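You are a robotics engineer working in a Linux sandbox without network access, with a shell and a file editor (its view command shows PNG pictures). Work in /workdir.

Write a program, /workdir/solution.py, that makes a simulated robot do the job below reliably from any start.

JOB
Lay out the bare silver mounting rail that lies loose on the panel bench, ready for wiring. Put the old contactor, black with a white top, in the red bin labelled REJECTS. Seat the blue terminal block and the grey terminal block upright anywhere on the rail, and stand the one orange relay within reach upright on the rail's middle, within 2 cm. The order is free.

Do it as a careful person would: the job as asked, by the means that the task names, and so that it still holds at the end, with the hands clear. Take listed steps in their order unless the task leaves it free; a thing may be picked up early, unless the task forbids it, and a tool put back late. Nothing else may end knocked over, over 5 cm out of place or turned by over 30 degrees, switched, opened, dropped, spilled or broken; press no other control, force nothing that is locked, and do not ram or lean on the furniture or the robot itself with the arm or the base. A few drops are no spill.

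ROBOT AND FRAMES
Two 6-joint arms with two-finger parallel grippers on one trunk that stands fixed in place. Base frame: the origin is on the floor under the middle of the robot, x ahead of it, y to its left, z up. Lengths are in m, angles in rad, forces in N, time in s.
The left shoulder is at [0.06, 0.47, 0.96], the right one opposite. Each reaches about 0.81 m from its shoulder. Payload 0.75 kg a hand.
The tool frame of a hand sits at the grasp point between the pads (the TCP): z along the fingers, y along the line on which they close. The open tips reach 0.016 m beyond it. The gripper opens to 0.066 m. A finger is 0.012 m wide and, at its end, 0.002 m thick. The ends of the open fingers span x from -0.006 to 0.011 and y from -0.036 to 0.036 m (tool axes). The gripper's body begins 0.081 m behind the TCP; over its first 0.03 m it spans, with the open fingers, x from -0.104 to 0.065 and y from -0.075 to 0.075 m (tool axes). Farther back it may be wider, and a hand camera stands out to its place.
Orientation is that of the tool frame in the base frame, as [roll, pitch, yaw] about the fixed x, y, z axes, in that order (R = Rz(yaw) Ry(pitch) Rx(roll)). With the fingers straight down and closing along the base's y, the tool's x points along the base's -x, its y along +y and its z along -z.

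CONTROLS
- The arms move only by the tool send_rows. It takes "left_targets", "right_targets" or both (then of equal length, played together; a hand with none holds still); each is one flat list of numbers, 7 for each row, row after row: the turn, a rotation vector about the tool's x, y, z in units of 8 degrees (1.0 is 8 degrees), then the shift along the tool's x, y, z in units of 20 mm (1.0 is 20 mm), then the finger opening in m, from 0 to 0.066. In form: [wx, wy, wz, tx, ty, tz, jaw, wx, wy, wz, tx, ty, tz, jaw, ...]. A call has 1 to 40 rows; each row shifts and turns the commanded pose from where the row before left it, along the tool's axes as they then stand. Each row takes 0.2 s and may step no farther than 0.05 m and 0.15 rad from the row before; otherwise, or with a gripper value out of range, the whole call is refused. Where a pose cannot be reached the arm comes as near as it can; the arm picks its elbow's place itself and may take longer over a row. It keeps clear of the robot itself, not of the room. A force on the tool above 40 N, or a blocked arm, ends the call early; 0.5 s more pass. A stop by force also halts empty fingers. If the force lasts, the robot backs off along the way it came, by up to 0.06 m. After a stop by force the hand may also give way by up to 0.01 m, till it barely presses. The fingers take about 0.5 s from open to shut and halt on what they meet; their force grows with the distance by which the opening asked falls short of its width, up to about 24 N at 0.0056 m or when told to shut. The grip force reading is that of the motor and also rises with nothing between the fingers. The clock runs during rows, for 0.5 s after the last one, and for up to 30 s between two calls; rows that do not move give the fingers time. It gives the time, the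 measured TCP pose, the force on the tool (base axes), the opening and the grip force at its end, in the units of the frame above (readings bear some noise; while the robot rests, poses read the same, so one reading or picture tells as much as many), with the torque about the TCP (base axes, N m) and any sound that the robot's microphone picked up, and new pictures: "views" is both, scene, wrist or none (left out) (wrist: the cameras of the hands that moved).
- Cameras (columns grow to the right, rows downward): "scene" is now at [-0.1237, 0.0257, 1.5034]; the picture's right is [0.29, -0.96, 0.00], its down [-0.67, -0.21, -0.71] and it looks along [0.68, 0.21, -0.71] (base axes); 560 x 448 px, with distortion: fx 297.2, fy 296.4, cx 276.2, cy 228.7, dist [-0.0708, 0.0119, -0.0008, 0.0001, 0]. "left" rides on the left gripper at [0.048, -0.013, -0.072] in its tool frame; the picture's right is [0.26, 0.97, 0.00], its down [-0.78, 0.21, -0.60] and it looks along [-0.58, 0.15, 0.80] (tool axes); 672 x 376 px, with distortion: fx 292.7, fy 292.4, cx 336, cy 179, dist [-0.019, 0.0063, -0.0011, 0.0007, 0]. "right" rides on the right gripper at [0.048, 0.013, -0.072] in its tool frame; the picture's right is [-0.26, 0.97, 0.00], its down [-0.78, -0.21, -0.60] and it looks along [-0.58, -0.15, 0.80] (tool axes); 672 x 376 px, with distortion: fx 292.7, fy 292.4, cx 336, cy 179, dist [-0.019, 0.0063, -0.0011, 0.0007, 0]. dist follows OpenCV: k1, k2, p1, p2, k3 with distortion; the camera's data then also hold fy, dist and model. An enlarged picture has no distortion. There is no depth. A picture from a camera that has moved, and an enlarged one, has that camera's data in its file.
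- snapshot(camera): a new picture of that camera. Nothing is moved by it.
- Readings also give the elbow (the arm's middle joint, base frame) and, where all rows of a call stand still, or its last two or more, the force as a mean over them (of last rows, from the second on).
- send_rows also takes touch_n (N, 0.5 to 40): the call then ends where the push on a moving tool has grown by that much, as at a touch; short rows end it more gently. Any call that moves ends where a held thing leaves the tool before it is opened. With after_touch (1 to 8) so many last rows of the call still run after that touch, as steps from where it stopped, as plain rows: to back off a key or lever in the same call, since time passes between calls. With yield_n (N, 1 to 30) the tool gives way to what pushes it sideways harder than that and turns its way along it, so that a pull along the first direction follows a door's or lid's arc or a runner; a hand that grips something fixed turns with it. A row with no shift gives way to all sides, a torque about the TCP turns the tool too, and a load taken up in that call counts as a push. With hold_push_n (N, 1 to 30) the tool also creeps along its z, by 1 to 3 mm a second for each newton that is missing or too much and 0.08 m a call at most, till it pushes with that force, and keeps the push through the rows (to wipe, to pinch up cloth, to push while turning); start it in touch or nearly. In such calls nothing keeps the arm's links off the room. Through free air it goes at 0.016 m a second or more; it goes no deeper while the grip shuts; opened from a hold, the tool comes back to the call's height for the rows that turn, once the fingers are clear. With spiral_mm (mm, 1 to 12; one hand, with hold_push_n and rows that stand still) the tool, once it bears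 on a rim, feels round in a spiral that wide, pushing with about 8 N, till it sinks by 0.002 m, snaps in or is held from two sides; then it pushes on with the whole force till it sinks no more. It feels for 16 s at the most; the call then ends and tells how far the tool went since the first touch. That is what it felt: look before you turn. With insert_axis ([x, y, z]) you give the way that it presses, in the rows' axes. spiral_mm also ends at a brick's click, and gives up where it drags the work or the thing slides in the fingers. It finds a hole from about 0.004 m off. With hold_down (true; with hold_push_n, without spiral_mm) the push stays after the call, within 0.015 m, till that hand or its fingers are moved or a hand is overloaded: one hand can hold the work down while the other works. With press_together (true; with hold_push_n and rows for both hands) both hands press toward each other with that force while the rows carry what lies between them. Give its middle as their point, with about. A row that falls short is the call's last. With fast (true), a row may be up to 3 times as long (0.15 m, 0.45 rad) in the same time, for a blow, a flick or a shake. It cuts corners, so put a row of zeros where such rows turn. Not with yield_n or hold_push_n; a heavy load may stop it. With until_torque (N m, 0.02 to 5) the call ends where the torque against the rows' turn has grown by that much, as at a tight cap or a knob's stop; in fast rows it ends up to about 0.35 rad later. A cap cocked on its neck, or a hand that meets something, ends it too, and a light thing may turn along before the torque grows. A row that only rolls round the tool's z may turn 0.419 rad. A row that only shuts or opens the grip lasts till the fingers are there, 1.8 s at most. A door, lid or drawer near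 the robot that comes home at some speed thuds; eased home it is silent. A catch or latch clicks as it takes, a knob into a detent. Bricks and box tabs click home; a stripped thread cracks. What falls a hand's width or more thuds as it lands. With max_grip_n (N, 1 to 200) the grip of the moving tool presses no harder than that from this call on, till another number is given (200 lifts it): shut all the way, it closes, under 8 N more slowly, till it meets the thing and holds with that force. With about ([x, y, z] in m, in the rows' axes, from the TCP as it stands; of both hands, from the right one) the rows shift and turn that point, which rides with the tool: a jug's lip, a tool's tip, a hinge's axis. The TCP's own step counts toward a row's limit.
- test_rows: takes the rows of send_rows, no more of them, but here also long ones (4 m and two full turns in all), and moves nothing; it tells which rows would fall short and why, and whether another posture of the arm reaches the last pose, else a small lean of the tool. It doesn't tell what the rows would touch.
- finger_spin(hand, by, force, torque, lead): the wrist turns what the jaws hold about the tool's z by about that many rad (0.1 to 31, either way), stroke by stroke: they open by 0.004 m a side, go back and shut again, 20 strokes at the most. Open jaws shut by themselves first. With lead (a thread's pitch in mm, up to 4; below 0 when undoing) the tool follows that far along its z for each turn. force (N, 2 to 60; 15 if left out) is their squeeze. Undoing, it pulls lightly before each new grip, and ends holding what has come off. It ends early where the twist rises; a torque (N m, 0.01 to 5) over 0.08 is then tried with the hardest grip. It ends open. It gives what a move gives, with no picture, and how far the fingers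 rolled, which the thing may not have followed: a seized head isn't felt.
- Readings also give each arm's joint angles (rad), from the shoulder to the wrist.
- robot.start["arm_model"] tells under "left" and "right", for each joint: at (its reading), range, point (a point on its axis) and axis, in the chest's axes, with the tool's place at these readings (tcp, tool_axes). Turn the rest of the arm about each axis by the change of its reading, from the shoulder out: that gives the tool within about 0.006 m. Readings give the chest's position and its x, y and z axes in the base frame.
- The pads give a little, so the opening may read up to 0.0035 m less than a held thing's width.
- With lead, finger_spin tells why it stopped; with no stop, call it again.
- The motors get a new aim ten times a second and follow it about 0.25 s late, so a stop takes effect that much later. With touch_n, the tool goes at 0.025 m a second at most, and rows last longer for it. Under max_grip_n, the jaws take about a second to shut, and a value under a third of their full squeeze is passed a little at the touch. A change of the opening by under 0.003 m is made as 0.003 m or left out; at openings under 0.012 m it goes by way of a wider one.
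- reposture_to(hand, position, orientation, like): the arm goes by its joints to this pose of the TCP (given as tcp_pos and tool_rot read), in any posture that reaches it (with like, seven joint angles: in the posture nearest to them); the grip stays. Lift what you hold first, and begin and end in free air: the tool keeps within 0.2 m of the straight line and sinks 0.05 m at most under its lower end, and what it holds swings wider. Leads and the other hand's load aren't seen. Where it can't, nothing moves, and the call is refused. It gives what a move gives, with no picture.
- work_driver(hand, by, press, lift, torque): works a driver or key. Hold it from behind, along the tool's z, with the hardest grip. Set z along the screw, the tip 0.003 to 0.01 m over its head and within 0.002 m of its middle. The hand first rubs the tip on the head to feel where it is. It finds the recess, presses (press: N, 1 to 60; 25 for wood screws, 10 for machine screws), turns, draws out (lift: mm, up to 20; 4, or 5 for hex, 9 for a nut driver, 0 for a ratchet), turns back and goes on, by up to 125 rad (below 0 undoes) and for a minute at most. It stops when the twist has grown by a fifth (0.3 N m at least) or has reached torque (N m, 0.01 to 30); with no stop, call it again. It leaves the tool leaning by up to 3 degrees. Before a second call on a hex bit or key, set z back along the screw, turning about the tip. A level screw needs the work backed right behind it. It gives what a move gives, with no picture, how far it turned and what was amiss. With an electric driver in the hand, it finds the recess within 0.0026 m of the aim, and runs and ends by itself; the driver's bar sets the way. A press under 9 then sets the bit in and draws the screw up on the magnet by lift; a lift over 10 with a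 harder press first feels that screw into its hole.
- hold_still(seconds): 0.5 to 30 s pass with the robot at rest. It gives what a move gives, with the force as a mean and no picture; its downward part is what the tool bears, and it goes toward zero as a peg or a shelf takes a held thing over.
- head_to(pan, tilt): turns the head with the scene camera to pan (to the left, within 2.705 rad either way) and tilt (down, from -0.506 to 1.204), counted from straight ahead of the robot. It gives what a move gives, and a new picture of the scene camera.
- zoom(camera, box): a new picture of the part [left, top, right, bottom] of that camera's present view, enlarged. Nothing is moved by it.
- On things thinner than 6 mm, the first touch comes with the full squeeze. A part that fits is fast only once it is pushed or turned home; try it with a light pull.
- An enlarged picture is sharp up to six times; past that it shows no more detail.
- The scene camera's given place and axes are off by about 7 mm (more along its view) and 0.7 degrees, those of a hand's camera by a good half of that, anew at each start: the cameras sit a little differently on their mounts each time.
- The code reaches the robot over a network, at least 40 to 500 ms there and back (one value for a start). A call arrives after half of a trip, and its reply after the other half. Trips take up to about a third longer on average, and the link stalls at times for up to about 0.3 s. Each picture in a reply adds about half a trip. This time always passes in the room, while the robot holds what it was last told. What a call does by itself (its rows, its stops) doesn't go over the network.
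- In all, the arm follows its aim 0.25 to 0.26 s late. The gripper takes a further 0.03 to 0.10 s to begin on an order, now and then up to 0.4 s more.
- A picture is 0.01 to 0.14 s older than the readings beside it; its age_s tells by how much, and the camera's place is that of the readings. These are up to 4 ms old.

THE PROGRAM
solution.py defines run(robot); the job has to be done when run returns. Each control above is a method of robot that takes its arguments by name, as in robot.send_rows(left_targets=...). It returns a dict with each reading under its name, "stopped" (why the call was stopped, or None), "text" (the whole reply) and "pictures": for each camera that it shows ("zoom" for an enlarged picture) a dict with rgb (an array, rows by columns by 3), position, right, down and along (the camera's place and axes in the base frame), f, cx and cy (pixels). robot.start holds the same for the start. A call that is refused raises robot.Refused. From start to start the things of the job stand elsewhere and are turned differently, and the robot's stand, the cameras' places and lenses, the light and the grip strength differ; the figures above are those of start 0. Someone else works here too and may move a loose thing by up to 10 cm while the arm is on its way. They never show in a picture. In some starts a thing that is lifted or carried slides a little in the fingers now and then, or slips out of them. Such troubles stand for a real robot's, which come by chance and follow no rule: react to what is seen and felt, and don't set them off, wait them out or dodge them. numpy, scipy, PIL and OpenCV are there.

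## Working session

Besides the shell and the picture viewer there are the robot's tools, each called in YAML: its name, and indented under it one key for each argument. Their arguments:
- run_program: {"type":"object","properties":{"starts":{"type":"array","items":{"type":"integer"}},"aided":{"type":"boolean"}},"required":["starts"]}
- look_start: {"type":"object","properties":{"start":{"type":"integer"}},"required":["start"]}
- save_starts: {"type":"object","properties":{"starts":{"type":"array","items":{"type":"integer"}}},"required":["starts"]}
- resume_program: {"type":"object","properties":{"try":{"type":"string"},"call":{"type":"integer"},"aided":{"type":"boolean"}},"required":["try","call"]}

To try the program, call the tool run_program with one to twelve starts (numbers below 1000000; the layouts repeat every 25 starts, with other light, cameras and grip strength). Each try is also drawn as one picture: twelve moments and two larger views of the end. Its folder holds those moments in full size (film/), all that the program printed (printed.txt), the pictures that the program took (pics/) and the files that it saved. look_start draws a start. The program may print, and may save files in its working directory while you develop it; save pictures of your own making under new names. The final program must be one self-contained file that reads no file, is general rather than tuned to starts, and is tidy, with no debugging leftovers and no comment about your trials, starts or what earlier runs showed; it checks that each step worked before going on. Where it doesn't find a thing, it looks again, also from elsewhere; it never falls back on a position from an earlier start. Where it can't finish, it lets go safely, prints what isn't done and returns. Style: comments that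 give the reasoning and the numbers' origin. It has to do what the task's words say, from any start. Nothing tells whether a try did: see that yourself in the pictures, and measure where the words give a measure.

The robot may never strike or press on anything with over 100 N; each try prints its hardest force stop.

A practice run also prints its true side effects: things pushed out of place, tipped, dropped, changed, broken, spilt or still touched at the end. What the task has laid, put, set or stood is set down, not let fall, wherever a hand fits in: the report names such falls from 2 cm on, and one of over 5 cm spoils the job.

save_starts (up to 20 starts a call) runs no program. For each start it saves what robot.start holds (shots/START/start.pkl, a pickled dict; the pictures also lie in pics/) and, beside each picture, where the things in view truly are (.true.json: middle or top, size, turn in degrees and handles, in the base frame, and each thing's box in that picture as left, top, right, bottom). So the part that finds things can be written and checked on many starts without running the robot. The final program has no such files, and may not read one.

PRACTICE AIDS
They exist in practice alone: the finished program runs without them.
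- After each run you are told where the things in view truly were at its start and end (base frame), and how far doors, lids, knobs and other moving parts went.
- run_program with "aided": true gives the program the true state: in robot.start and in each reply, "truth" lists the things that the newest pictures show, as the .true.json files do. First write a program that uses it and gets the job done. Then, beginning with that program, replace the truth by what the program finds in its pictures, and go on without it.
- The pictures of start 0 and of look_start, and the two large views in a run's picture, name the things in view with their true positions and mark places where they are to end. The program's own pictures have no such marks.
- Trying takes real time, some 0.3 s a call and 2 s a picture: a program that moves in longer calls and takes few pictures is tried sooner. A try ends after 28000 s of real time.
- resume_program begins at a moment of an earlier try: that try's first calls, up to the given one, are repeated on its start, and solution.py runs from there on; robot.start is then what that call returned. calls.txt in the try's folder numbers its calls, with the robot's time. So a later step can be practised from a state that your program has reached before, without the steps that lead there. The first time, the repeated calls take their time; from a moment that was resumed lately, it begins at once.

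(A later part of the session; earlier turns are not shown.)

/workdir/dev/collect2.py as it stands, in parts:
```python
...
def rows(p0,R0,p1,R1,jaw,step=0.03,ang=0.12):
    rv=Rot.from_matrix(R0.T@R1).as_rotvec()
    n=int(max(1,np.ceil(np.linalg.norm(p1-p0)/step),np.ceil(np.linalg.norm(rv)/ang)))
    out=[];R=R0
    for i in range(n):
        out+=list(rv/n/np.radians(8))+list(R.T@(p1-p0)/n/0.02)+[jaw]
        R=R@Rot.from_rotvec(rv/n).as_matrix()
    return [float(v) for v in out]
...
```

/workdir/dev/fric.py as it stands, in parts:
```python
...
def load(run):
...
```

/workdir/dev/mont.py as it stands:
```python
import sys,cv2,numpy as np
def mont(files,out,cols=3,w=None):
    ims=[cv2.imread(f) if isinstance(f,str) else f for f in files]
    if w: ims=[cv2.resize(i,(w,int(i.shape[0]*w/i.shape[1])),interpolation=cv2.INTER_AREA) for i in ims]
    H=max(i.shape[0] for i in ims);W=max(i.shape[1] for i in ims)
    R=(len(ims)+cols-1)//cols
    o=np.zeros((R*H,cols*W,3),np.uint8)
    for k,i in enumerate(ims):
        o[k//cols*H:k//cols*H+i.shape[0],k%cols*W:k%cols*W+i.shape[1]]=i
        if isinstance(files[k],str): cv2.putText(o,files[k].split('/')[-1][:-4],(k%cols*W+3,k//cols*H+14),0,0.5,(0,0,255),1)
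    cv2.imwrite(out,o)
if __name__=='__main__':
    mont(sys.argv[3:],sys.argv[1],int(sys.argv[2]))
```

```bash
cd /workdir; cat src/1_shapes.py; cat dev/hook.py dev/build.sh dev/rep.py
```

```text
"""Lay out a mounting rail: contactor into the rejects bin, relay and two terminal blocks onto the rail.

How it works
- Every part is known by its shape and colours. Its pose is found by laying the shape's outline on
  the colour edges of a picture.
- The scene camera gives a map of the bench. The arms' readings are millimetres and degrees off, so
  close to the work the hand camera finds the hand itself in that map, and the last steps of a grasp
  or a set-down go by what it sees.
- A planner picks hand, grasp and goal so that the arm reaches and the hand stays clear. What one
  grasp cannot do (too far, or fallen over) is done by way of a free spot on the bench.
- After each move the bench is surveyed anew, and the next move follows from what is seen.

Units are m and rad; poses are 4 x 4 matrices in the base frame.
"""
from collections import namedtuple
from functools import lru_cache

import cv2
import numpy as np
from numpy.linalg import inv, norm
from scipy.spatial import ConvexHull
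from scipy.spatial.transform import Rotation

# ---------------------------------------------------------------- geometry

UP = np.array([0.0, 0.0, 1.0])
FINGERS_DOWN = np.diag([-1.0, 1.0, -1.0])
DEG = np.pi / 180


def turn(vector):
    return Rotation.from_rotvec(np.asarray(vector, float)).as_matrix()


def turn_vector(matrix):
    return Rotation.from_matrix(matrix[..., :3, :3]).as_rotvec()


def pose_of(place=(0, 0, 0), axes=np.eye(3)):
    pose = np.eye(4)
    pose[:3, :3], pose[:3, 3] = axes, place
    return pose


def shifted(pose, by):
    return pose_of(by) @ pose


def carry(pose, points):
    """Points given in the frame of a pose (or of a stack of poses), in the base frame."""
    pose = np.asarray(pose)
    if pose.ndim == 2:
        return np.asarray(points) @ pose[:3, :3].T + pose[:3, 3]
    return np.asarray(points) @ pose[:, :3, :3].transpose(0, 2, 1) + pose[:, None, :3, 3]


def angle_between(a, b):
    return norm(turn_vector(a[:3, :3].T @ b[:3, :3]))


def lean_of(pose):
    """Angle between a thing's own up and the vertical."""
    return np.arccos(np.clip(pose[..., 2, 2], -1, 1))


def levelled(pose):
    """A thing's axes, turned the least that makes one of them vertical."""
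    axes = pose[:3, :3]
    nearest = np.argmax(np.abs(axes[2]))
    return Rotation.align_vectors([UP], [axes[:, nearest] * np.sign(axes[2, nearest])])[0].as_matrix() @ axes


def wrap(angle):
    return (angle + np.pi) % (2 * np.pi) - np.pi


def ramp(value, zero, one):
    return np.clip((value - zero) / (one - zero), 0, 1)


def tool_axes(heading, tilt, roll=0.0):
    """Fingers down, then swung by tilt toward heading. With tilt > 0 the hand camera is underneath."""
    return Rotation.from_euler("ZYX", [heading, -tilt, roll]).as_matrix() @ FINGERS_DOWN


# ---------------------------------------------------------------- shapes

BLUE, ORANGE, RED, LIGHT, DARK, TEAL = range(6)


class Shape:
    """A rigid thing made of convex solids of one paint each.

    Only the first `traced` solids give outline edges; the rest merely hide what is behind them.
    """

    def __init__(self, solids, traced=None):
        self.solids = [np.array(corners, float) for corners, _ in solids]
        self.paints = [paint for _, paint in solids]
        self.faces, ends, edge_paints = [], [], []
        for index, (corners, paint) in enumerate(zip(self.solids, self.paints)):
            planes = ConvexHull(corners).equations
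            planes = planes[np.unique(np.round(planes, 5) + 0.0, axis=0, return_index=True)[1]]
            self.faces.append(planes)
            if traced is None or index < traced:
                # Two corners that share two faces are the ends of an edge.
                on = (np.abs(corners @ planes[:, :3].T + planes[:, 3]) < 1e-6).astype(int)
                pairs = np.argwhere(np.triu(on @ on.T >= 2, 1))
                ends.extend(corners[pairs])
                edge_paints.extend([paint] * len(pairs))
        self.edges, self.edge_paints = np.array(ends), np.array(edge_paints)
        self.corners = np.concatenate(self.solids)
        self.middle = (self.corners.min(0) + self.corners.max(0)) / 2
        self.radius = norm(self.corners - self.middle, axis=1).max()
        # Points along the edges, for clearance tests.
        self.frame = np.unique(np.round(np.concatenate(
            [np.linspace(a, b, int(norm(b - a) / 0.015) + 2) for a, b in self.edges]), 3), axis=0)


def both(value):
    return -value, value


def box(xs, ys, zs):
    return [(x, y, z) for x in xs for y in ys for z in zs]


def bevelled(x, y, bevel, z):
    """The corners of a level rectangle with its four corners cut off."""
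    return [(a * (x - cut), b * (y - bevel + cut), z)
            for a in (1, -1) for b in (1, -1) for cut in (0, bevel)]


def block_shape(paint):
    return Shape([(box(both(0.028), both(0.008), (0, 0.0276))
                   + box(both(0.016), both(0.008), (0.0437,)), paint)])


def rail_shape():
    """A 35 x 7.5 mm top-hat rail that lies on its web, so things stand on its two flanges."""
    def strips(ys, zs, paint):
        return [(box(both(0.0997), side * np.array(ys), zs), paint) for side in (1, -1)]

    # From outside its shiny walls mirror the mat, so they count as mat and give no outline.
    return Shape([(box(both(0.0997), both(0.0122), (0, 0.001)), LIGHT)]
                 + strips((0.0118, 0.0124), (0.001, 0.0062), LIGHT) + strips((0.0118, 0.0175), (0.0062, 0.0072), LIGHT)
                 + strips((0.0124, 0.0132), (0, 0.0062), TEAL), traced=5)


def bin_shape():
    """Two side walls, back, floor, the low front lip (toward -y) and the hook at the back."""
    profile = [(0.0803, 0), (0.0803, 0.069), (-0.0616, 0.069), (-0.0879, 0.031), (-0.0803, 0)]
    solids = [[(side * x, y, z) for x in (0.0685, 0.0725) for y, z in profile] for side in (1, -1)]
    solids += [box(both(0.0725), (0.0755, 0.0803), (0, 0.069)),
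               box(both(0.0725), both(0.0803), (0, 0.003)),
               [(x, y + wall, z) for x in both(0.0725) for y, z in profile[3:] for wall in (0, 0.004)],
               box(both(0.0596), (0.0803, 0.0905), (0.058, 0.0685))]
    return Shape([(corners, RED) for corners in solids])


@lru_cache(maxsize=None)
def finger_shape(opening):
    """Both fingers in the tool frame: their last 31 mm exactly, the rest as a generous hull."""
    tip = ((-0.0009, 0.0091), (0.0, 0.001), (0.0161,))
    waist = ((-0.012, 0.0152), (0.0031, 0.0152), (-0.015,))
    root = ((-0.024, 0.030), (0.004, 0.036), (-0.048, -0.064))
    return Shape([([(x, side * (opening / 2 + y), z) for x, y, z in box(*a) + box(*b)], DARK)
                  for a, b in ((tip, waist), (waist, root)) for side in (1, -1)], traced=2)


# The parts' dimensions, measured from enlarged pictures. Each origin is the middle of the foot.
SHAPES = {
    "bin": bin_shape(),
    "blue block": block_shape(BLUE),
    "contactor": Shape([
        (box(both(0.022), both(0.0368), (0, 0.0504)), DARK),
        (box(both(0.022), both(0.0205), (0.0504, 0.0785)), LIGHT)]),
    "relay": Shape([
        (bevelled(0.0175, 0.0175, 0.0005, 0) + bevelled(0.0175, 0.0175, 0.0005, 0.0106), DARK),
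        (bevelled(0.0175, 0.0175, 0.003, 0.0106) + bevelled(0.0175, 0.0175, 0.003, 0.052)
         + bevelled(0.0151, 0.0151, 0.003, 0.0542), ORANGE)]),
    "rail": rail_shape(),
    "grey block": block_shape(LIGHT),
}
BASES = {"contactor": "bin", "relay": "rail", "grey block": "rail", "blue block": "rail"}    # where each goes
BENCH_Z = 0.86        # height of the panel bench's top
RAIL_TOP = 0.0075     # the flanges, above the bench
BIN_FLOOR = 0.003     # the bin's floor, above the bench

# The ways a thing can rest: the turn from upright, and after which turn about the vertical it
# looks the same again. Upright comes first.
Rest = namedtuple("Rest", "axes period")
UPRIGHT, ON_Y, ON_X, UPENDED = (turn(v) for v in
                                ((0, 0, 0), (np.pi / 2, 0, 0), (0, np.pi / 2, 0), (np.pi, 0, 0)))
OBLONG_RESTS = [Rest(UPRIGHT, np.pi), Rest(ON_Y, 2 * np.pi), Rest(ON_X, 2 * np.pi), Rest(UPENDED, np.pi)]
RESTS = {
    "bin": [Rest(UPRIGHT, 2 * np.pi)],
    "rail": [Rest(UPRIGHT, np.pi)],
    "relay": [Rest(UPRIGHT, np.pi / 2), Rest(ON_Y, 2 * np.pi), Rest(UPENDED, np.pi / 2)],
    "contactor": OBLONG_RESTS, "blue block": OBLONG_RESTS, "grey block": OBLONG_RESTS,
}


def resting(name, axes, x, y, level=BENCH_Z):
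    """The pose of a thing with these axes, its middle over (x, y) and its lowest point at level."""
    shape = SHAPES[name]
    middle = axes @ shape.middle
    return pose_of((x - middle[0], y - middle[1], level - (shape.corners @ axes[2]).min()), axes)


def middle_of(name, pose):
    return carry(pose, SHAPES[name].middle)


def lowest_of(name, pose):
    return carry(pose, SHAPES[name].corners)[:, 2].min()



# ================= DEV HOOKS =================
import time as _t, pickle as _pk, traceback as _tb
np.set_printoptions(precision=1, suppress=True, linewidth=200)
_LOG = open("dev.txt", "w"); _N = [0]; _LAST = {}
def _p(*a): print(*a, file=_LOG, flush=True)
def _draw(view, things, tag):
    im = np.clip(view.rgb[:, :, ::-1], 0, 255).astype(np.uint8).copy()
    for k in range(len(things)):
        o = outline(view, things, k)
        if o is None: continue
        t, ok = find_edges(view, o, 3)
        for uv, g, tt in zip(o.pixels, ok, t):
            cv2.circle(im, tuple(int(v) for v in uv.round()), 1, (0, 255, 255) if g and abs(tt) < 1.5 else (255, 0, 255), -1)
    _N[0] += 1; cv2.imwrite(f"v{_N[0]:03d}_{tag}.jpg", im); return _N[0]
def _wrap(cls, name):
    def deco(f):
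        old = getattr(cls, name)
        setattr(cls, name, lambda self, *a, **k: f(old, self, *a, **k))
    return deco
def _yaw(T): return np.degrees(np.arctan2(T[1, 0], T[0, 0]))
@_wrap(Hand, "picture")
def _(old, self):
    _LAST["view"] = old(self); return _LAST["view"]
@_wrap(Hand, "look")
def _(old, self, focus=None, **k):
    p0, g0, ok = self.pose, self.grip, False
    state = ({a: b for a, b in vars(self).items() if a not in ("robot", "bench")}, dict(self.bench.poses), focus, k)
    try:
        r = old(self, focus, **k); ok = True if r else None; return r
    finally:
        v = _LAST["view"]; T = v.pose @ inv(self.mount)
        th = things_of(self.bench.poses) + [(finger_shape(round(self.width, 4)), T)] + ([(SHAPES[self.held], T @ self.grip)] if self.held else [])
        n = _draw(v, th, "look"); names = list(self.bench.poses) + ["fing", "held"]
        pic = dict(_LAST["reply"]["pictures"][self.side]); pic["rgb"] = cv2.imencode(".png", pic["rgb"])[1]
        _pk.dump((state, pic, {a: b for a, b in _LAST["reply"].items() if a != "pictures"}), open(f"look{n:03d}.pkl", "wb"))
        sc = " ".join(f"{names[i][:4]}{s:.2f}/{c}" for i in range(len(th)) for s, c in [agreement(v, th, i)] if c >= 15)
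        _p(f"  look{n} {focus} {'far' if k.get('far') else ''} {'' if ok else 'UNSEEN' if ok is None else 'FAIL'} dp", (T - p0)[:3, 3] * 1e3, "dr", np.degrees(turn_vector(T @ inv(p0))), sc,
           *(("dgrip", (self.grip - g0)[:3, 3] * 1e3, np.degrees(turn_vector(self.grip @ inv(g0))), f"low {(lowest_of(self.held, T @ self.grip) - BENCH_Z) * 1e3:.1f} lean {np.degrees(lean_of(T @ self.grip)):.1f}") if self.held else ()))
@_wrap(Hand, "calibrate")
def _(old, self):
    m = self.mount; old(self); _p("calib", self.side, (self.mount - m)[:3, 3] * 1e3)
@_wrap(Hand, "follow")
def _(old, self, legs, *a, **k):
    r = old(self, legs, *a, **k); path = np.concatenate(legs)
    _p(f"    go {norm((path[-1] - path[0])[:3, 3]) * 1e3:.0f}mm miss", (self.reading - path[-1])[:3, 3] * 1e3, f"{np.degrees(angle_between(self.reading, path[-1])):.1f}deg d{norm(self.wrist_of(self.pose)) * 1e3:.0f} legs {len(legs)} F{norm(r[self.side + '_force']):.0f}", f"t={r['t']:.0f}", "lead", (self.lead * 1e3).round().astype(int), "sh", (self.breakaway[:, 1] * 1e3).round().astype(int),
       "SHORT" if "short" in r["text"] else "")
    return r
@_wrap(Hand, "set_fingers")
def _(old, self, o, *a, **k):
    old(self, o, *a, **k); _p(f"  fingers {o * 1e3:.0f} -> {self.width * 1e3:.1f}")
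@_wrap(Bench, "overview")
def _(old, self):
    _LAST["ov"] = old(self); return _LAST["ov"]
@_wrap(Bench, "survey")
def _(old, self):
    t = _t.time(); sc = old(self); n = _draw(_LAST["ov"], things_of(self.poses), "survey")
    _p(f"survey{n}", " | ".join(f"{k[:4]} {sc[k]:.2f} {T[0,3]*1e3:.0f},{T[1,3]*1e3:.0f},{(lowest_of(k,T)-BENCH_Z)*1e3:.0f} y{_yaw(T):.0f} l{np.degrees(lean_of(T)):.0f}{' DONE' if k in BASES and self.is_done(k) else ''}" for k, T in self.poses.items()), "MISSING" if len(self.poses) < 6 else "", f"{_t.time() - t:.0f}s")
    _pk.dump((self.poses, self.top, self.clutter), open(f"map{n:03d}.pkl", "wb")); return sc
@_wrap(Job, "move")
def _(old, self, name, m):
    T = tool_at(self.bench.poses[name], m.grasp)
    _p(f"MOVE {name} {m.hand.side} cost {m.cost:.1f} w{m.grasp.width * 1e3:.0f} gc{m.grasp.cost:.0f} skew {np.degrees(m.grasp.skew):.0f} tilt {-np.degrees(np.arcsin(T[2, 0])):.0f} reach {norm(m.hand.wrist_of(T)):.3f} -> {m.base}", m.goal[:2, 3] * 1e3)
    return old(self, name, m)
@_wrap(Job, "take")
def _(old, self, *a):
    try: return old(self, *a)
    except Trouble as e: _p(" TROUBLE(take)", e); raise
@_wrap(Job, "set_down")
def _(old, self, hand, m, **k):
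    _p(f" SET cost {m.cost:.1f} {m.base}", m.goal[:2, 3] * 1e3 if m.hand else None)
    try: return old(self, hand, m, **k)
    except Trouble as e: _p(" TROUBLE(set)", e); raise
_J = []
class _Spy:
    def __init__(s, r): s.r = r; s.start = r.start
    def __getattr__(s, n): return getattr(s.r, n)
    def send_rows(s, **k):
        r = s.r.send_rows(**k); _LAST["reply"] = r
        _J.append((k, {a: b for a, b in r.items() if a != "pictures"})); return r
_run = run
def run(robot):
    try: _run(_Spy(robot))
    except Exception: _p(_tb.format_exc()); raise
    finally: _pk.dump(({a: b for a, b in robot.start.items() if a != "pictures"}, _J), open("rows.pkl", "wb"))
#!/bin/bash
# build.sh [final]
cd /workdir; cat src/[0-9]_*.py > dev/sol.py
if [ "$1" = final ]; then cp dev/sol.py solution.py; else cat dev/sol.py dev/hook.py $1 > solution.py; fi
python3 -m py_compile solution.py; rm -rf __pycache__
import sys,glob,re
for d in sorted(glob.glob(f'/workdir/runs/{sys.argv[1]}_*'),key=lambda d:int(d.split('start')[1])):
    L=open(d+'/dev.txt').read().split('\n'); o=[]
    for l in L:
        if l.startswith('MOVE'):
            m=re.match(r'MOVE (\w+).* (left|right) cost (\S+) w(\d+) gc(\S+) skew (\S+) tilt (\S+) reach (\S+) -> (\w+)',l); o.append(f'{m[1][:4]}/{m[2][0]} c{float(m[3]):.0f} t{m[7]}'+(f' w56' if m[4]=='56' else '')+(f' s{m[6]}' if m[6] not in('0','-0') else '')+('>spot' if m[9]=='None' else ''))
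        elif 'TROUBLE' in l: o.append('['+l.strip()[8:60]+']')
        elif 'Error' in l: o.append(l)
        elif 'UNSEEN' in l: o.append('unseen')
        elif 'SHORT' in l: o.append('short')
        elif 'MISSING' in l: o.append('MISSING')
    last=[l for l in L if l.startswith('survey')][-1:] or ['']
    print(d.split('start')[1],'L',int(d.split('start')[1])%25,'done',last[0].count('DONE'),'|',', '.join(o))
```

```bash
cd /workdir; cat src/2_vision.py; cat dev/util.py
```

```text
# ---------------------------------------------------------------- pictures

BENCH_RGB = np.array([92.0, 155.0, 152.0])    # the bench mat in neutral light: the white balance


class View:
    """An undistorted picture with its camera, and for each paint a map (0..1) of where it shows."""

    def __init__(self, picture, close=False):
        self.close = close       # from a hand, whose own shade may dim the paints
        self.focal = np.array([picture["f"], picture.get("fy", picture["f"])], float)
        self.centre = np.array([picture["cx"], picture["cy"]], float)
        left, _, right = np.linalg.svd(
            np.column_stack([picture["right"], picture["down"], picture["along"]]))
        self.pose = pose_of(picture["position"], left @ right)
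        rgb = np.asarray(picture["rgb"])
        if "dist" in picture:
            lens = np.array([[self.focal[0], 0, self.centre[0]],
                             [0, self.focal[1], self.centre[1]], [0, 0, 1]])
            rgb = cv2.undistort(rgb, lens, np.asarray(picture["dist"], float))
        self.size = np.array(rgb.shape[1::-1])
        rgb = cv2.GaussianBlur(rgb.astype(np.float32), (0, 0), 0.6)
        green, blue = self.tints(rgb)
        mat = (green > 0.27) & (green < 1.0) & (np.abs(blue) < 0.25) & (rgb[..., 1] > 70)
        if mat.mean() > 0.02:
            rgb = (rgb * (BENCH_RGB / np.median(rgb[mat], axis=0))).astype(np.float32)
        self.rgb = rgb
        # After balancing, (green, blue) is about (0.5, 0) for the mat, (0, 0) for grey, (1.6, 0.9)
        # for blue, (-0.5, -1.3) for orange and (-2, -0.5) for red; the ramps lie in between.
        # In the bin, white turns pink (green -0.45) and black a dim red.
        green, blue = self.tints(rgb)
        bright = rgb.max(2)
        red = ramp(green, -0.7, -1.0) * (ramp(bright, 35, 55) if close else ramp(bright, 70, 90))
        self.paints = np.array([
            ramp(blue, 0.25, 0.45) * ramp(bright, 45, 70),
            ramp(blue, -0.3, -0.5) * ramp(green, 0.05, -0.15) * ramp(green, -1.15, -0.9)
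            * ramp(bright, 60, 90),
            red,
            ramp(green, 0.36, 0.22) * ramp(green, -0.7, -0.5) * ramp(np.abs(blue), 0.32, 0.2)
            * (ramp(bright, 30, 45) if close else ramp(bright, 65, 90)),
            ramp(bright, 85, 60) * (1 - red),
            ramp(green, 0.24, 0.36) * ramp(np.abs(blue), 0.3, 0.18) * ramp(bright, 60, 85),
        ], np.float32)

    @staticmethod
    def tints(rgb):
        """Log ratios green/red and blue/green, which shading leaves alone."""
        logs = np.log(rgb + 4)
        return logs[..., 1] - logs[..., 0], logs[..., 2] - logs[..., 1]

    def project(self, points):
        local = (np.asarray(points) - self.pose[:3, 3]) @ self.pose[:3, :3]
        return local[..., :2] / np.maximum(local[..., 2:], 1e-3) * self.focal + self.centre, local[..., 2]

    def rays(self, pixels):
        flat = (np.asarray(pixels, float) - self.centre) / self.focal
        return np.concatenate([flat, np.ones(flat.shape[:-1] + (1,))], -1) @ self.pose[:3, :3].T

    def at_height(self, pixels, z):
        """Where the pixels' rays come down to height z (far away, for rays that never do)."""
        rays = self.rays(pixels)
        return self.pose[:3, 3] + rays * ((z - self.pose[2, 3]) / np.minimum(rays[..., 2:], -1e-3))

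    def shows(self, pixels, border=0):
        return ((pixels >= border) & (pixels <= self.size - 1 - border)).all(-1)

    def paint_at(self, paints, pixels):
        """The share of the given paints at the nearest pixels."""
        column, row = np.moveaxis(np.clip(np.rint(pixels), 0, self.size - 1).astype(int), -1, 0)
        return self.paints[paints, row, column]

    def first_hits(self, pixels, things):
        """Depth, paint and index of the thing that each pixel would show (inf, -1, -1 for none)."""
        rays = self.rays(pixels)
        units = rays / norm(rays, axis=1)[:, None]
        depth = np.full(len(rays), np.inf)
        paint, owner = np.full((2, len(rays)), -1)
        for index, (shape, pose) in enumerate(things):
            to_middle = carry(pose, shape.middle) - self.pose[:3, 3]
            near = np.flatnonzero(to_middle @ to_middle - (units @ to_middle) ** 2 < shape.radius ** 2)
            if not len(near):
                continue
            eye = (self.pose[:3, 3] - pose[:3, 3]) @ pose[:3, :3]
            local = rays[near] @ pose[:3, :3]
            for planes, solid_paint in zip(shape.faces, shape.paints):
                rate = local @ planes[:, :3].T
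                rate[np.abs(rate) < 1e-12] = 1e-12
                crossing = -(planes[:, :3] @ eye + planes[:, 3]) / rate
                enter = np.where(rate < 0, crossing, -np.inf).max(1)
                leave = np.where(rate > 0, crossing, np.inf).min(1)
                hit = (enter > 0) & (enter < leave) & (enter < depth[near])
                depth[near[hit]], paint[near[hit]], owner[near[hit]] = enter[hit], solid_paint, index
        return depth, paint, owner


def sample(image, pixels):
    return cv2.remap(image, pixels.astype(np.float32), None, cv2.INTER_LINEAR,
                     borderMode=cv2.BORDER_REPLICATE)


# ---------------------------------------------------------------- laying shapes on pictures
# A "thing" below is a pair (shape, pose).

# Points of a shape where its paint ends, their pixels and outward normals, the paint, and whether
# what lies behind is another thing of the same paint.
Outline = namedtuple("Outline", "points pixels normals paints alike")


def outline(view, things, index, spacing=4):
    """The visible outline of one of the things, a point every few pixels; None if nothing shows."""
    shape, pose = things[index]
    ends, depth = view.project(carry(pose, shape.edges))
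    counts = np.minimum(norm(ends[:, 0] - ends[:, 1], axis=1) / spacing, 120).astype(int)
    counts[depth.max(1) < 0.02] = 0
    edge = np.repeat(np.arange(len(counts)), counts)
    share = (np.arange(len(edge)) - (np.cumsum(counts) - counts)[edge] + 0.5) / counts[edge]
    along = shape.edges[edge, 1] - shape.edges[edge, 0]
    points = shape.edges[edge, 0] + share[:, None] * along
    pixels, depth = view.project(carry(pose, points))
    keep = view.shows(pixels, 4) & (depth > 0.02)
    keep[keep] = view.first_hits(pixels[keep], things)[0] > depth[keep] - 0.0004
    if not keep.any():
        return None
    points, pixels, paints = points[keep], pixels[keep], shape.edge_paints[edge[keep]]
    tangents = view.project(carry(pose, points + 0.01 * along[keep]))[0] - pixels
    normals = tangents[:, ::-1] * (-1, 1) / norm(tangents, axis=1)[:, None]
    # Look close by and a little farther out on both sides: the thing's paint must fill just one.
    probes = pixels + np.array([0.3, 2.3, -0.3, -2.3])[:, None, None] * normals
    _, seen, owner = (v.reshape(4, -1) for v in view.first_hits(probes.reshape(-1, 2), things))
    own = (seen == paints) & (owner == index)
    keep = (own[0] == own[1]) & (own[2] == own[3]) & (own[0] != own[2])
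    if not keep.any():
        return None
    normals[own[0]] *= -1
    alike = np.where(own[0], seen[3], seen[1]) == paints
    return Outline(points[keep], pixels[keep], normals[keep], paints[keep], alike[keep])


def find_edges(view, line, reach):
    """For each outline point, how far out (pixels, within reach) the edge lies, and if there is one."""
    side = 6                                                  # half pixels averaged on either side
    steps = np.arange(-2 * reach - side, 2 * reach + side + 1) / 2
    inner = np.arange(side, len(steps) - side)
    probes = line.pixels[:, None] + steps[:, None] * line.normals[:, None]

    def drop(profile):
        total = np.cumsum(np.insert(profile, 0, 0, axis=1), axis=1)
        return (total[:, inner] - total[:, inner - side]
                - total[:, inner + side + 1] + total[:, inner + 1]) / side

    strength = np.zeros((len(probes), len(inner)))
    for paint in np.unique(line.paints):
        rows = line.paints == paint
        strength[rows] = drop(sample(view.paints[paint], probes[rows]))
    if reach <= 4:
        # Labels reach up to some edges; there it is enough that the mat begins.
        strength = np.maximum(strength, -0.8 * drop(sample(view.paints[TEAL], probes)))
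    rows = line.alike | view.close
    if rows.any():
        # With like paint on both sides only a step in brightness tells, so trust it close by alone.
        contrast = np.abs(drop(np.log(sample(view.rgb, probes[rows]).mean(2) + 20)))
        strength[rows] = np.maximum(strength[rows] * ~line.alike[rows, None],
                                    0.75 * contrast / (contrast + 0.06) * (np.abs(steps[inner]) <= 4))
    best = np.argmax(strength - 0.15 * np.abs(steps[inner]) / reach, axis=1)
    found = strength[np.arange(len(best)), best] > 0.5
    offsets = steps[inner][best]
    for _ in range(2):
        # To a fraction of a pixel: where the colour is half way between its two sides.
        across = offsets[:, None] + np.arange(-2.5, 2.6, 0.5)
        colours = sample(view.rgb, line.pixels[:, None] + across[..., None] * line.normals[:, None])
        colours = colours - colours[:, -2:].mean(1, keepdims=True)
        inside = colours[:, :2].mean(1, keepdims=True)
        share = np.clip((colours * inside).sum(2) / ((inside ** 2).sum(2) + 1), 0, 1)
        offsets = offsets + np.clip(share.sum(1) / 2 - 2.75, -1, 1)
    return offsets, found & view.shows(line.pixels + offsets[:, None] * line.normals, 3)


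def agreement(view, things, index):
    """How well a thing's outline and filling match the picture (0..1), and on how many points."""
    line = outline(view, things, index)
    if line is None:
        return 0.0, 0
    offsets, found = find_edges(view, line, 3)
    good = found & (np.abs(offsets) < 1.5)
    # Where the same paint goes on beyond the outline, a missing edge counts only half.
    mute = ~good & (view.paint_at(line.paints, line.pixels + 3 * line.normals) > 0.5) \
        & (view.paint_at(line.paints, line.pixels - 2 * line.normals) > 0.5)
    score = good.sum() / (len(good) - 0.5 * mute.sum())
    low, high = line.pixels.min(0), line.pixels.max(0)
    grid = np.stack(np.meshgrid(*np.linspace(low, high, 16).T), -1).reshape(-1, 2)
    _, paint, owner = view.first_hits(grid, things)
    if (owner == index).any():
        # Labels and screws cover up to half of a part.
        score *= ramp(view.paint_at(paint[owner == index], grid[owner == index]).mean(), 0.2, 0.5)
    return float(score), len(good)


def best_shift(view, line, radius, stride=2):
    """The shift within radius (pixels) that best lays an outline on its paint, and its score."""
    span = np.arange(-(radius // stride), radius // stride + 1) * stride
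    shifts = np.stack(np.meshgrid(span, span), -1).reshape(-1, 2)
    every = slice(None, None, len(line.pixels) // 60 + 1)
    pixels, normals, paints = line.pixels[every, None], line.normals[every, None], line.paints[every, None]
    gap = 1.0 + stride
    inside, outside = pixels - gap * normals + shifts, pixels + gap * normals + shifts
    scores = (np.maximum(view.paint_at(paints, inside) - view.paint_at(paints, outside), 0)
              * view.shows(outside)).mean(0)
    best = np.argmax(scores - 0.05 * norm(shifts, axis=1) / radius)
    return shifts[best], scores[best]


def fit(view, things, play, reaches=(10, 6, 3, 3), used=None, riding=(), pivot=None, shift=None):
    """Adjust poses till the outlines lie on the picture's edges; returns the things, adjusted.

    play maps a thing's index, or "camera", to how far it may be off: three shifts and three turns,
    in the base frame's axes. The camera (view.pose, changed in place) turns about pivot, and the
    riding things go with it. Only the used things' edges count. shift, in pixels, is a first guess
    of where they lie. Each round seeks the edges within its reach and solves by Gauss-Newton, with
    Cauchy weights against stray edges.
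    """
    things, first, first_camera = list(things), list(things), view.pose
    keys = list(play)
    spread = np.concatenate([play[key] for key in keys])
    change = np.zeros(len(spread))
    used = [k for k in range(len(things)) if k not in riding] if used is None else used
    pivot = first_camera[:3, 3] if pivot is None else pivot

    def moved(pose, about, by):
        return pose_of(about + by[:3], turn(by[3:])) @ pose_of(-about) @ pose

    for reach in reaches if shift is None else (None, *reaches):
        matches = []
        for index in used:
            line = outline(view, things, index)
            if line is not None and reach is None:
                matches.append((index, line.points, line.normals, line.pixels + shift))
            elif line is not None:
                offsets, found = find_edges(view, line, reach)
                edges = line.pixels + offsets[:, None] * line.normals
                matches.append((index, line.points[found], line.normals[found], edges[found]))
        for _ in range(4):
            matrix, pull = np.diag(spread ** -2), -change / spread ** 2
            for index, points, normals, edges in matches:
                pose = things[index][1]
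                points = carry(pose, points)
                pixels, depth = view.project(points)
                misses = ((edges - pixels) * normals).sum(1)
                slope = np.column_stack([normals * view.focal, -(normals * (pixels - view.centre)).sum(1)])
                slope = slope / depth[:, None] @ view.pose[:3, :3].T
                jacobian = np.zeros((len(misses), len(keys), 6))
                if index in play:
                    jacobian[:, keys.index(index)] = np.hstack([slope, np.cross(points - pose[:3, 3], slope)])
                if "camera" in play:
                    slot = keys.index("camera")
                    arm = points - pivot - change[6 * slot:6 * slot + 3]
                    jacobian[:, slot] = -np.hstack([slope, np.cross(arm, slope)])
                jacobian = jacobian.reshape(len(misses), len(spread))
                # Points of one edge share their error, so each counts as a fraction of a measurement.
                weights = np.full(len(misses), 0.02) if reach is None \
                    else (0.5 / reach) / (1 + (4 * misses / reach) ** 2)
                matrix += jacobian.T @ (jacobian * weights[:, None])
                pull += jacobian.T @ (weights * misses)
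            change += np.linalg.solve(matrix, pull)
            for key, by in zip(keys, change.reshape(-1, 6)):
                if key == "camera":
                    view.pose = moved(first_camera, pivot, by)
                    for index in riding:
                        things[index] = first[index][0], moved(first[index][1], pivot, by)
                else:
                    things[key] = first[key][0], moved(first[key][1], first[key][1][:3, 3], by)
    return things


def level_play(shift, spin):
    """Play for a thing that stays on its level, as it rests."""
    return np.array([shift, shift, 1e-6, 1e-6, 1e-6, spin])


def free_play(shift, spin):
    return np.repeat([shift, spin], 3)


# ---------------------------------------------------------------- finding things

SURE, LIKELY = 0.8, 0.55       # agreements: a clean match, and the least that is believed
KEY_PAINT = {"bin": RED, "blue block": BLUE, "relay": ORANGE,
             "contactor": LIGHT, "rail": LIGHT, "grey block": LIGHT}


def things_of(poses):
    return [(SHAPES[name], pose) for name, pose in poses.items()]


def refine(view, name, pose, others, play=level_play(0.02, 0.3), reaches=(8, 5, 3, 3)):
    """Fit one thing among the others, which may hide it; returns (score, pose)."""
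    things = fit(view, [(SHAPES[name], pose)] + others, {0: play}, reaches, used=[0])
    score, count = agreement(view, things, 0)
    # A sliver proves little: the score fades as less than half of the outline stays unhidden.
    whole = outline(view, things[:1], 0)
    if whole is None or count < 10:
        return 0.0, things[0][1]
    return score * ramp(count / len(whole.points), 0.1, 0.45), things[0][1]


def seeds_for(view, name, others, allowed):
    """Places about 35 mm apart where the thing's paint shows and no other thing accounts for it."""
    shape = SHAPES[name]
    mask = ((view.paints[KEY_PAINT[name]] > 0.5) & (view.rgb.max(2) > 70)).astype(np.uint8)
    if KEY_PAINT[name] == LIGHT:
        # Light patches over 90 mm across (floor, base plate, printer) are none of the parts.
        width = int(0.09 * view.focal[0] / view.project(view.at_height(view.size / 2, BENCH_Z))[1])
        if 3 < width < 120:
            disc = cv2.getStructuringElement(cv2.MORPH_ELLIPSE, (width, width))
            mask -= cv2.morphologyEx(mask, cv2.MORPH_OPEN, disc) & mask
    mask = cv2.erode(mask, np.ones((3, 3), np.uint8))
    pixels = 2.0 * np.argwhere(mask[::2, ::2])[:, ::-1]
    height = 0.06 if name == "contactor" else shape.middle[2]        # where the key paint is
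    places = view.at_height(pixels, BENCH_Z + height)
    keep = allowed(places)
    keep[keep] = view.first_hits(pixels[keep], others)[1] != KEY_PAINT[name]
    places, seeds = places[keep], []
    spacing = 0.08 if name == "bin" else 0.035
    while len(places):
        cells, which, counts = np.unique(np.floor(places[:, :2] / spacing), axis=0,
                                         return_inverse=True, return_counts=True)
        if counts.max() < 3:
            break
        seed = places[which.ravel() == counts.argmax()].mean(0)
        seed = places[norm(places - seed, axis=1) < 1.5 * spacing].mean(0) * 0.5 + seed * 0.5
        seeds.append(seed)
        gone = (norm(places - seed, axis=1) < spacing) | (which.ravel() == counts.argmax())
        places = places[~gone]
    return seeds[:40]


def stands_out(view, name, pose, others):
    """Whether a match lies within the picture and has mat (or bin) about it, unlike a patch of floor."""
    line = outline(view, [(SHAPES[name], pose)] + others, 0)
    if line is None or view.shows(view.project(carry(pose, SHAPES[name].frame))[0]).mean() < 0.8:
        return False
    beyond = line.pixels + 3 * line.normals
    return (view.paint_at(TEAL, beyond) + view.paint_at(RED, beyond)).mean() > 0.15


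def search(view, name, others, allowed):
    """Seek a thing wherever allowed(places) holds, upright first; returns (score, pose)."""
    shape = SHAPES[name]
    seeds = seeds_for(view, name, others, allowed)
    spin = {"rail": 6, "bin": 10}.get(name, 15) * DEG
    best = (0.0, None)
    for rest in RESTS[name]:
        guesses = []
        for seed in seeds:
            scale = view.focal[0] / view.project(seed)[1]                # pixels a metre
            radius = int(scale * (0.06 if name == "bin" else 0.035)) + 2
            for yaw in np.arange(0, rest.period - 1e-6, spin):
                axes = turn(yaw * UP) @ rest.axes
                pose = resting(name, axes, *seed[:2])
                line = outline(view, [(shape, pose)], 0, spacing=3)
                if line is None or len(line.points) < 10:
                    continue
                shift, score = best_shift(view, line, radius, stride=max(2, radius // 12))
                middle = middle_of(name, pose)
                place = view.at_height(view.project(middle)[0] + shift, middle[2])
                guesses.append((score, resting(name, axes, *place[:2])))
        tried = []
        for score, pose in sorted(guesses, key=lambda guess: -guess[0]):
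            if score < 0.2 or len(tried) == 8:
                break
            if any(norm((pose - other)[:3, 3]) < 0.012 and angle_between(pose, other) < 1.5 * spin
                   for other in tried):
                continue
            tried.append(pose)
            found = refine(view, name, pose, others)
            # A thing is taken to have fallen over only if that fits clearly better.
            margin = 0.08 if best[1] is not None and lean_of(best[1]) < 0.1 < lean_of(pose) else 0.0
            if (found[0] > best[0] + margin and allowed(middle_of(name, found[1])[None])[0]
                    and stands_out(view, name, found[1], others)):
                best = found
        if best[0] > SURE:
            break
    return best

import sys,pickle,glob,time,json; sys.path.insert(0,'/workdir/dev')
from sol import *
from mont import mont
np.set_printoptions(precision=1,suppress=True,linewidth=170)
def truth_poses(tr):
    out={};bl=[]
    for t in tr:
        c=t.get('centre',t.get('top')); n=t['name']
        if n not in('contactor','terminal block','mounting rail','relay','rejects bin','picking bin'): continue
        T=pose_of((c[0],c[1],BENCH_Z),turn((0,0,np.radians(t['yaw']))))
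        if n=='terminal block': bl.append(T)
        else: out[{'mounting rail':'rail','rejects bin':'bin','picking bin':'bin'}.get(n,n)]=T
    if len(bl)==2: out['blue block'],out['grey block']=bl
    return out
def draw(view,things,scale=1):
    im=cv2.resize(np.clip(view.rgb[:,:,::-1],0,255).astype(np.uint8),None,fx=scale,fy=scale,interpolation=cv2.INTER_CUBIC)
    for k in range(len(things)):
        o=outline(view,things,k)
        if o is None: continue
        t,ok=find_edges(view,o,3)
        for uv,g,tt in zip(o.pixels,ok,t):
            p=((uv+0.5)*scale-0.5).round().astype(int)
            cv2.circle(im,tuple(int(v) for v in p),1,(0,255,255) if g and abs(tt)<1.5 else (255,0,255),-1)
    return im
def yaw(T): return np.degrees(np.arctan2(T[1,0],T[0,0]))
def replay(f):
    (state,poses,focus,k),pic,reply=pickle.load(open(f,'rb'))
    pic=dict(pic); pic['rgb']=cv2.imdecode(pic['rgb'],1)
    class R:
        start={'head pan, tilt':[0,0]}
        def send_rows(**k): return {**reply,'pictures':{state['side']:pic}}
    b=Bench(R); b.poses=poses
    h=Hand.__new__(Hand); vars(h).update(state); h.robot=R; h.bench=b
    def picture():
        h.note(reply); h.v=View(pic,close=True); h.v.pose=h.mount; return h.v
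    h.picture=picture
    return h,focus,k
def shown(h):
    T=h.v.pose@inv(h.mount)
    return things_of(h.bench.poses)+[(finger_shape(round(h.width,4)),T)]+([(SHAPES[h.held],T@h.grip)] if h.held else [])
def load_pic(f):
    d=json.load(open(f[:-4]+'.json')); d['rgb']=cv2.imread(f)[:,:,::-1].copy(); return d
```

```bash
cd /workdir; python3 dev/rep.py 012; python3 - <<'E'
import pickle
s,J=pickle.load(open('runs/012_start111/rows.pkl','rb'))
print(J[10][1]['text'][:1200])
for k,r in J:
    if r['stopped']: print(r['text'][:900]); break
E
grep -n -B6 -A3 "TROUBLE(take) the cont" runs/012_start111/dev.txt | cut -c1-200 | head -60
```

```text
37 L 12 done 4 | cont/l c2 t0, rela/l c1 t15, grey/l c1 t0, blue/l c1 t-8
107 L 7 done 4 | cont/l c9 t52, [take) the left arm stopped: stopped in row 7 (left h], cont/l c10 t53, [set) the left arm stopped: stopped in row 11 (left h], cont/l c10 t-45, [take) the contactor slipped out], cont/l c10 t45, [set) the left arm stopped: stopped in row 7 (left ha], rela/r c4 t45, grey/l c11 t45 s15, grey/l c2 t15, blue/l c2 t15
111 L 11 done 4 | cont/l c5 t-30, [set) the left arm stopped: stopped in row 15 (left h], cont/l c4 t30, [take) the contactor is not where it was], cont/l c14 t52, [take) the left arm stopped: stopped in row 7 (left h], cont/l c15 t45, [take) the left arm stopped: stopped in row 9 (left h], cont/l c11 t-37, [take) the left arm stopped: stopped in row 5 (left h], cont/l c13 t-37, [take) the left arm stopped: stopped in row 3 (left h], cont/l c15 t-37, [set) the left arm stopped: stopped in row 15 (left h], [set) the left arm stopped: stopped in row 11 (left h], [set) the left arm stopped: stopped in row 9 (left ha], [set) the left arm stopped: stopped in row 9 (left ha], cont/l c15 t30, [take) the contactor slipped out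], cont/l c16 t30, [set) the left arm stopped: stopped in row 16 (left h], [set) the left arm stopped: stopped in row 7 (left ha], cont/l c15 t53, [take) the contactor is farther than it seemed], cont/l c16 t-30, rela/r c9 t15, grey/r c14 t45 s15, blue/l c11 t-7
114 L 14 done 4 | cont/l c9 t45, [set) the left arm stopped: stopped in row 4 (left ha], rela/r c2 t30, grey/r c13 t45, blue/r c9 t37
115 L 15 done 3 | cont/r c43 t-45>spot, short, short, [set) the right arm stopped: stopped in row 5 (right ], MISSING, rela/r c2 t22, MISSING, grey/l c14 t45 w56, MISSING, blue/l c20 t22>spot, MISSING, blue/r c4 t30, MISSING
116 L 16 done 2 | cont/l c13 t37, [set) the left arm stopped: stopped in row 3 (left ha], MISSING, rela/r c18 t8>spot, MISSING, rela/l c4 t22, grey/r c47 t60 s30>spot, short, unseen, unseen, short, short, short, unseen, short, short, short, short, unseen, short, [set) the right arm stopped: stopped in row 15 (right]
119 L 19 done 0 | cont/l c9 t-45, [take) the left arm stopped: stopped in row 5 (left h], cont/l c8 t45, [take) the left arm stopped: stopped in row 8 (left h], cont/l c11 t45, [take) the left arm stopped: stopped in row 5 (left h], cont/l c10 t-45, short, short, short, short, short, short, [set) the left arm refused: row 14 steps farther than]
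120 L 20 done 4 | cont/r c23 t30>spot, cont/l c8 t-45, [set) the left arm stopped: stopped in row 8 (left ha], rela/r c3 t30, [set) the rail is not where it was], [set) the relay slipped out], rela/r c90 t7>spot, rela/r c23 t-37>spot, [set) the relay could not be lined up], rela/r c2 t30, grey/l c36 t-45, [set) the left arm stopped: stopped in row 17 (left h], blue/l c10 t38
121 L 21 done 1 | cont/l c6 t-37, rela/r c19 t60
t: 44.5
left_tcp_pos: [0.3923, -0.0705, 0.9536]
left_tool_rot: [-3.021, -0.53, -1.534]
left_force: [-5.6, 7.1, 1.6]
left_moment: [-0.28, -0.31, 0.13]
left_width: 0.066
left_gripper_force: 0.1
left_joint angles: [0.965, 0.693, 0.0, 0.972, 0.208, 0.969, 2.531]
left_elbow: [0.195, 0.2749, 1.153]
right_tcp_pos: [0.1993, -0.7746, 1.1314]
right_tool_rot: [3.128, -0.026, 2.007]
right_force: [-0.7, 2.2, -0.9]
right_moment: [-0.04, -0.08, 0.07]
right_width: 0.066
right_gripper_force: 0.0
right_joint angles: [-1.15, -0.037, 0.0, 1.375, 0.014, 1.831, -0.012]
right_elbow: [0.08, -0.5141, 1.2621]
left joints allow a turn about the tool's z of: [5.585, -0.524]
chest position: [0.0001, -0.0001, 0.9599]
chest axes: [[1.0, 0.0, 0.0], [0.0, 1.0, 0.0], [0.0, 0.0, 1.0]]
head pan, tilt: [-0.009, 0.799]
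t: 61.1
left_tcp_pos: [0.3931, -0.0767, 1.0235]
left_tool_rot: [-3.035, -0.508, -1.531]
left_force: [-16.4, 25.4, -12.8]
left_moment: [-0.39, -0.17, 0.06]
left_width: 0.0448
left_gripper_force: 30.0
left_joint angles: [0.972, 0.78, 0.0, 0.571, 0.173, 1.3, 2.606]
left_elbow: [0.2027, 0.2611, 1.1309]
right_tcp_pos: [0.1993, -0.7749, 1.131]
right_tool_rot: [3.128, -0.028, 2.007]
right_force: [1.5, -3.4, 4.2]
right_moment: [0.37, 0.15, 0.08]
right_width: 0.066
right_gripper_force: 0.1
right_joint angles: [-1.15, -0.035, 0.0, 1.375, 0.014, 1.831, -0.012]
right_elbow: [0.08, -0.515, 1.2621]
left joints allow a turn about the tool's z of: [5.585, -0.349]
chest position: [0.0001, -0.0001, 0.9599]
chest axes: [[1.0, 0.0, 0.0], [0.0, 1.0, 0.0], [0.0, 0.0, 1.0]]
head pan, tilt: [-0.009, 0.799]
stops so far: 1, the hardest at 40 N
stopped in row 15 (left hand): the force on the tool passed its limit
25-survey6 bin 0.91 643,281,0 y-35 l0 | blue 1.00 356,-0,-0 y42 l0 | rela 0.89 585,-221,0 y25 l0 | rail 0.99 340,51,-0 y50 l0 | grey 1.00 612,-29,0 y174 l0 | cont 0.94 398,-79,0 y-164 l0  1s
26-MOVE contactor left cost 4.0 w44 gc0 skew 0 tilt 30 reach 0.564 -> bin [642.5 281.3]
27-    go 826mm miss [-6.  -4.  19.3] 2.2deg F [0.8, -2.9, 5.1]  t=91 lead [-3 15  4] sh [-17  15] 
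28-  look7 contactor far  dp [-0.3 -2.5 -1.3] dr [-0.9 -1.1  1.1] rela0.93/44 grey0.93/46 cont0.84/101 fing0.98/114
29-    go 60mm miss [-0.1 -4.1  7.4] 1.2deg F [-14.9, 19.9, -5.2]  t=95 lead [ 1 18 -9] sh [-17  18] 
30-  look8 contactor  FAIL dp [-0.  -0.6  0.8] dr [ 0.1 -0.3 -0. ] rela1.00/20 grey1.00/25 cont0.02/121 fing0.96/114
31: TROUBLE(take) the contactor is not where it was
32-    go 53mm miss [-0.1 -1.  -4.7] 0.6deg F [5.7, -8.8, -3.7]  t=99 lead [  0 -27  -5] sh [-27  18] 
33-    go 845mm miss [ -1.3   3.7 -19.7] 3.0deg F [-5.4, -13.1, -10.8]  t=110 lead [-23  -7 -43] sh [-27  -7] 
34-survey9 bin 0.87 643,281,0 y-35 l0 | blue 1.00 357,-0,-0 y43 l0 | rela 0.89 585,-221,-0 y25 l0 | rail 0.99 340,51,0 y50 l0 | grey 1.00 612,-29,-0 y174 l0 | cont 0.95 435,-130,0 y18 l0  1s
--
138-  look37 contactor   dp [ 1.   0.6 -0. ] dr [0.2 0.1 0. ] rela1.00/54 grey1.00/44 cont0.92/142 fing0.98/114
139-    go 32mm miss [-0.7  1.5 -2.1] 0.7deg F [-14.1, 21.3, -0.4]  t=389 lead [-1  1 14] sh [-23   1] 
140-    go 3mm miss [ 0.1 -1.1  0.6] 0.4deg F [-15.2, 23.8, -2.8]  t=390 lead [1 3 9] sh [-23   3] 
141-  look38 contactor   dp [0.4 0.2 0. ] dr [ 0.5 -0.   0. ] rela1.00/19 cont0.83/187 fing0.97/95
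142-  fingers 0 -> 44.8
143-    go 29mm miss [ -1.1   2.3 -25.8] 2.0deg F [4.9, -8.4, -11.7]  t=395 lead [  2 -47 -21] sh [-47   3] 
144: TROUBLE(take) the contactor slipped out
145-  fingers 24 -> 24.0
146-    go 53mm miss [ 1.7  0.1 16.3] 1.9deg F [0.5, -1.4, -7.9]  t=402 lead [ -1 -30  -9] sh [-30   3] 
147-    go 867mm miss [-1.8  3.8 -9.1] 1.9deg F [-6.0, -11.6, -11.0]  t=412 lead [-24 -16 -18] sh [-30 -16] 
--
169-    go 56mm miss [-0.8  2.2 -5.8] 0.6deg F [18.2, -27.9, 8.2]  t=462 lead [  2 -26  -6] sh [-26 -24] 
170-    go 846mm miss [-4.3 -3.4 -5.4] 2.1deg F [-4.6, -12.4, -9.6]  t=472 lead [-26 -11 -38] sh [-26 -11] 
171-survey44 bin 0.87 643,281,0 y-35 l0 | blue 1.00 357,-0,-0 y43 l0 | rela 0.89 585,-221,-0 y25 l0 | rail 0.99 340,51,0 y50 l0 | grey 1.00 612,-29,-0 y174 l0 | cont 0.88 396,-60,0 y13 l0  1s
172-MOVE contactor left cost 14.7 w41 gc1 skew 0 tilt 53 reach 0.593 -> bin [631.2 264.9]
173-    go 871mm miss [-18.6  -2.4  16.3] 3.0deg F [0.1, -3.9, 4.7]  t=485 lead [ 4 13  3] sh [-26  13] 
174-  look45 contactor far  dp [  0.9   7.2 -10.9] dr [-1.  -2.1 -0.2] bin1.00/87 blue0.89/55 rela0.94/87 rail0.99/106 cont0.88/135 fing0.95/114
175: TROUBLE(take) the contactor is farther than it seemed
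176-    go 50mm miss [ 1.  -0.7  2.7] 1.1deg F [1.0, -34.8, 3.6]  t=489 lead [  2 -20 -22] sh [-20  13] 
177-    go 850mm miss [ -1.9   6.6 -11.9] 2.1deg F [-6.7, -12.1, -11.3]  t=500 lead [-20 -11 -35] sh [-20 -11] 
178-survey46 bin 0.87 643,281,0 y-35 l0 | blue 1.00 356,-0,-0 y43 l0 | rela 0.89 585,-221,-0 y25 l0 | rail 0.99 340,51,0 y50 l0 | grey 1.00 612,-29,-0 y174 l0 | cont 0.89 396,-60,0 y13 l0  1s
```

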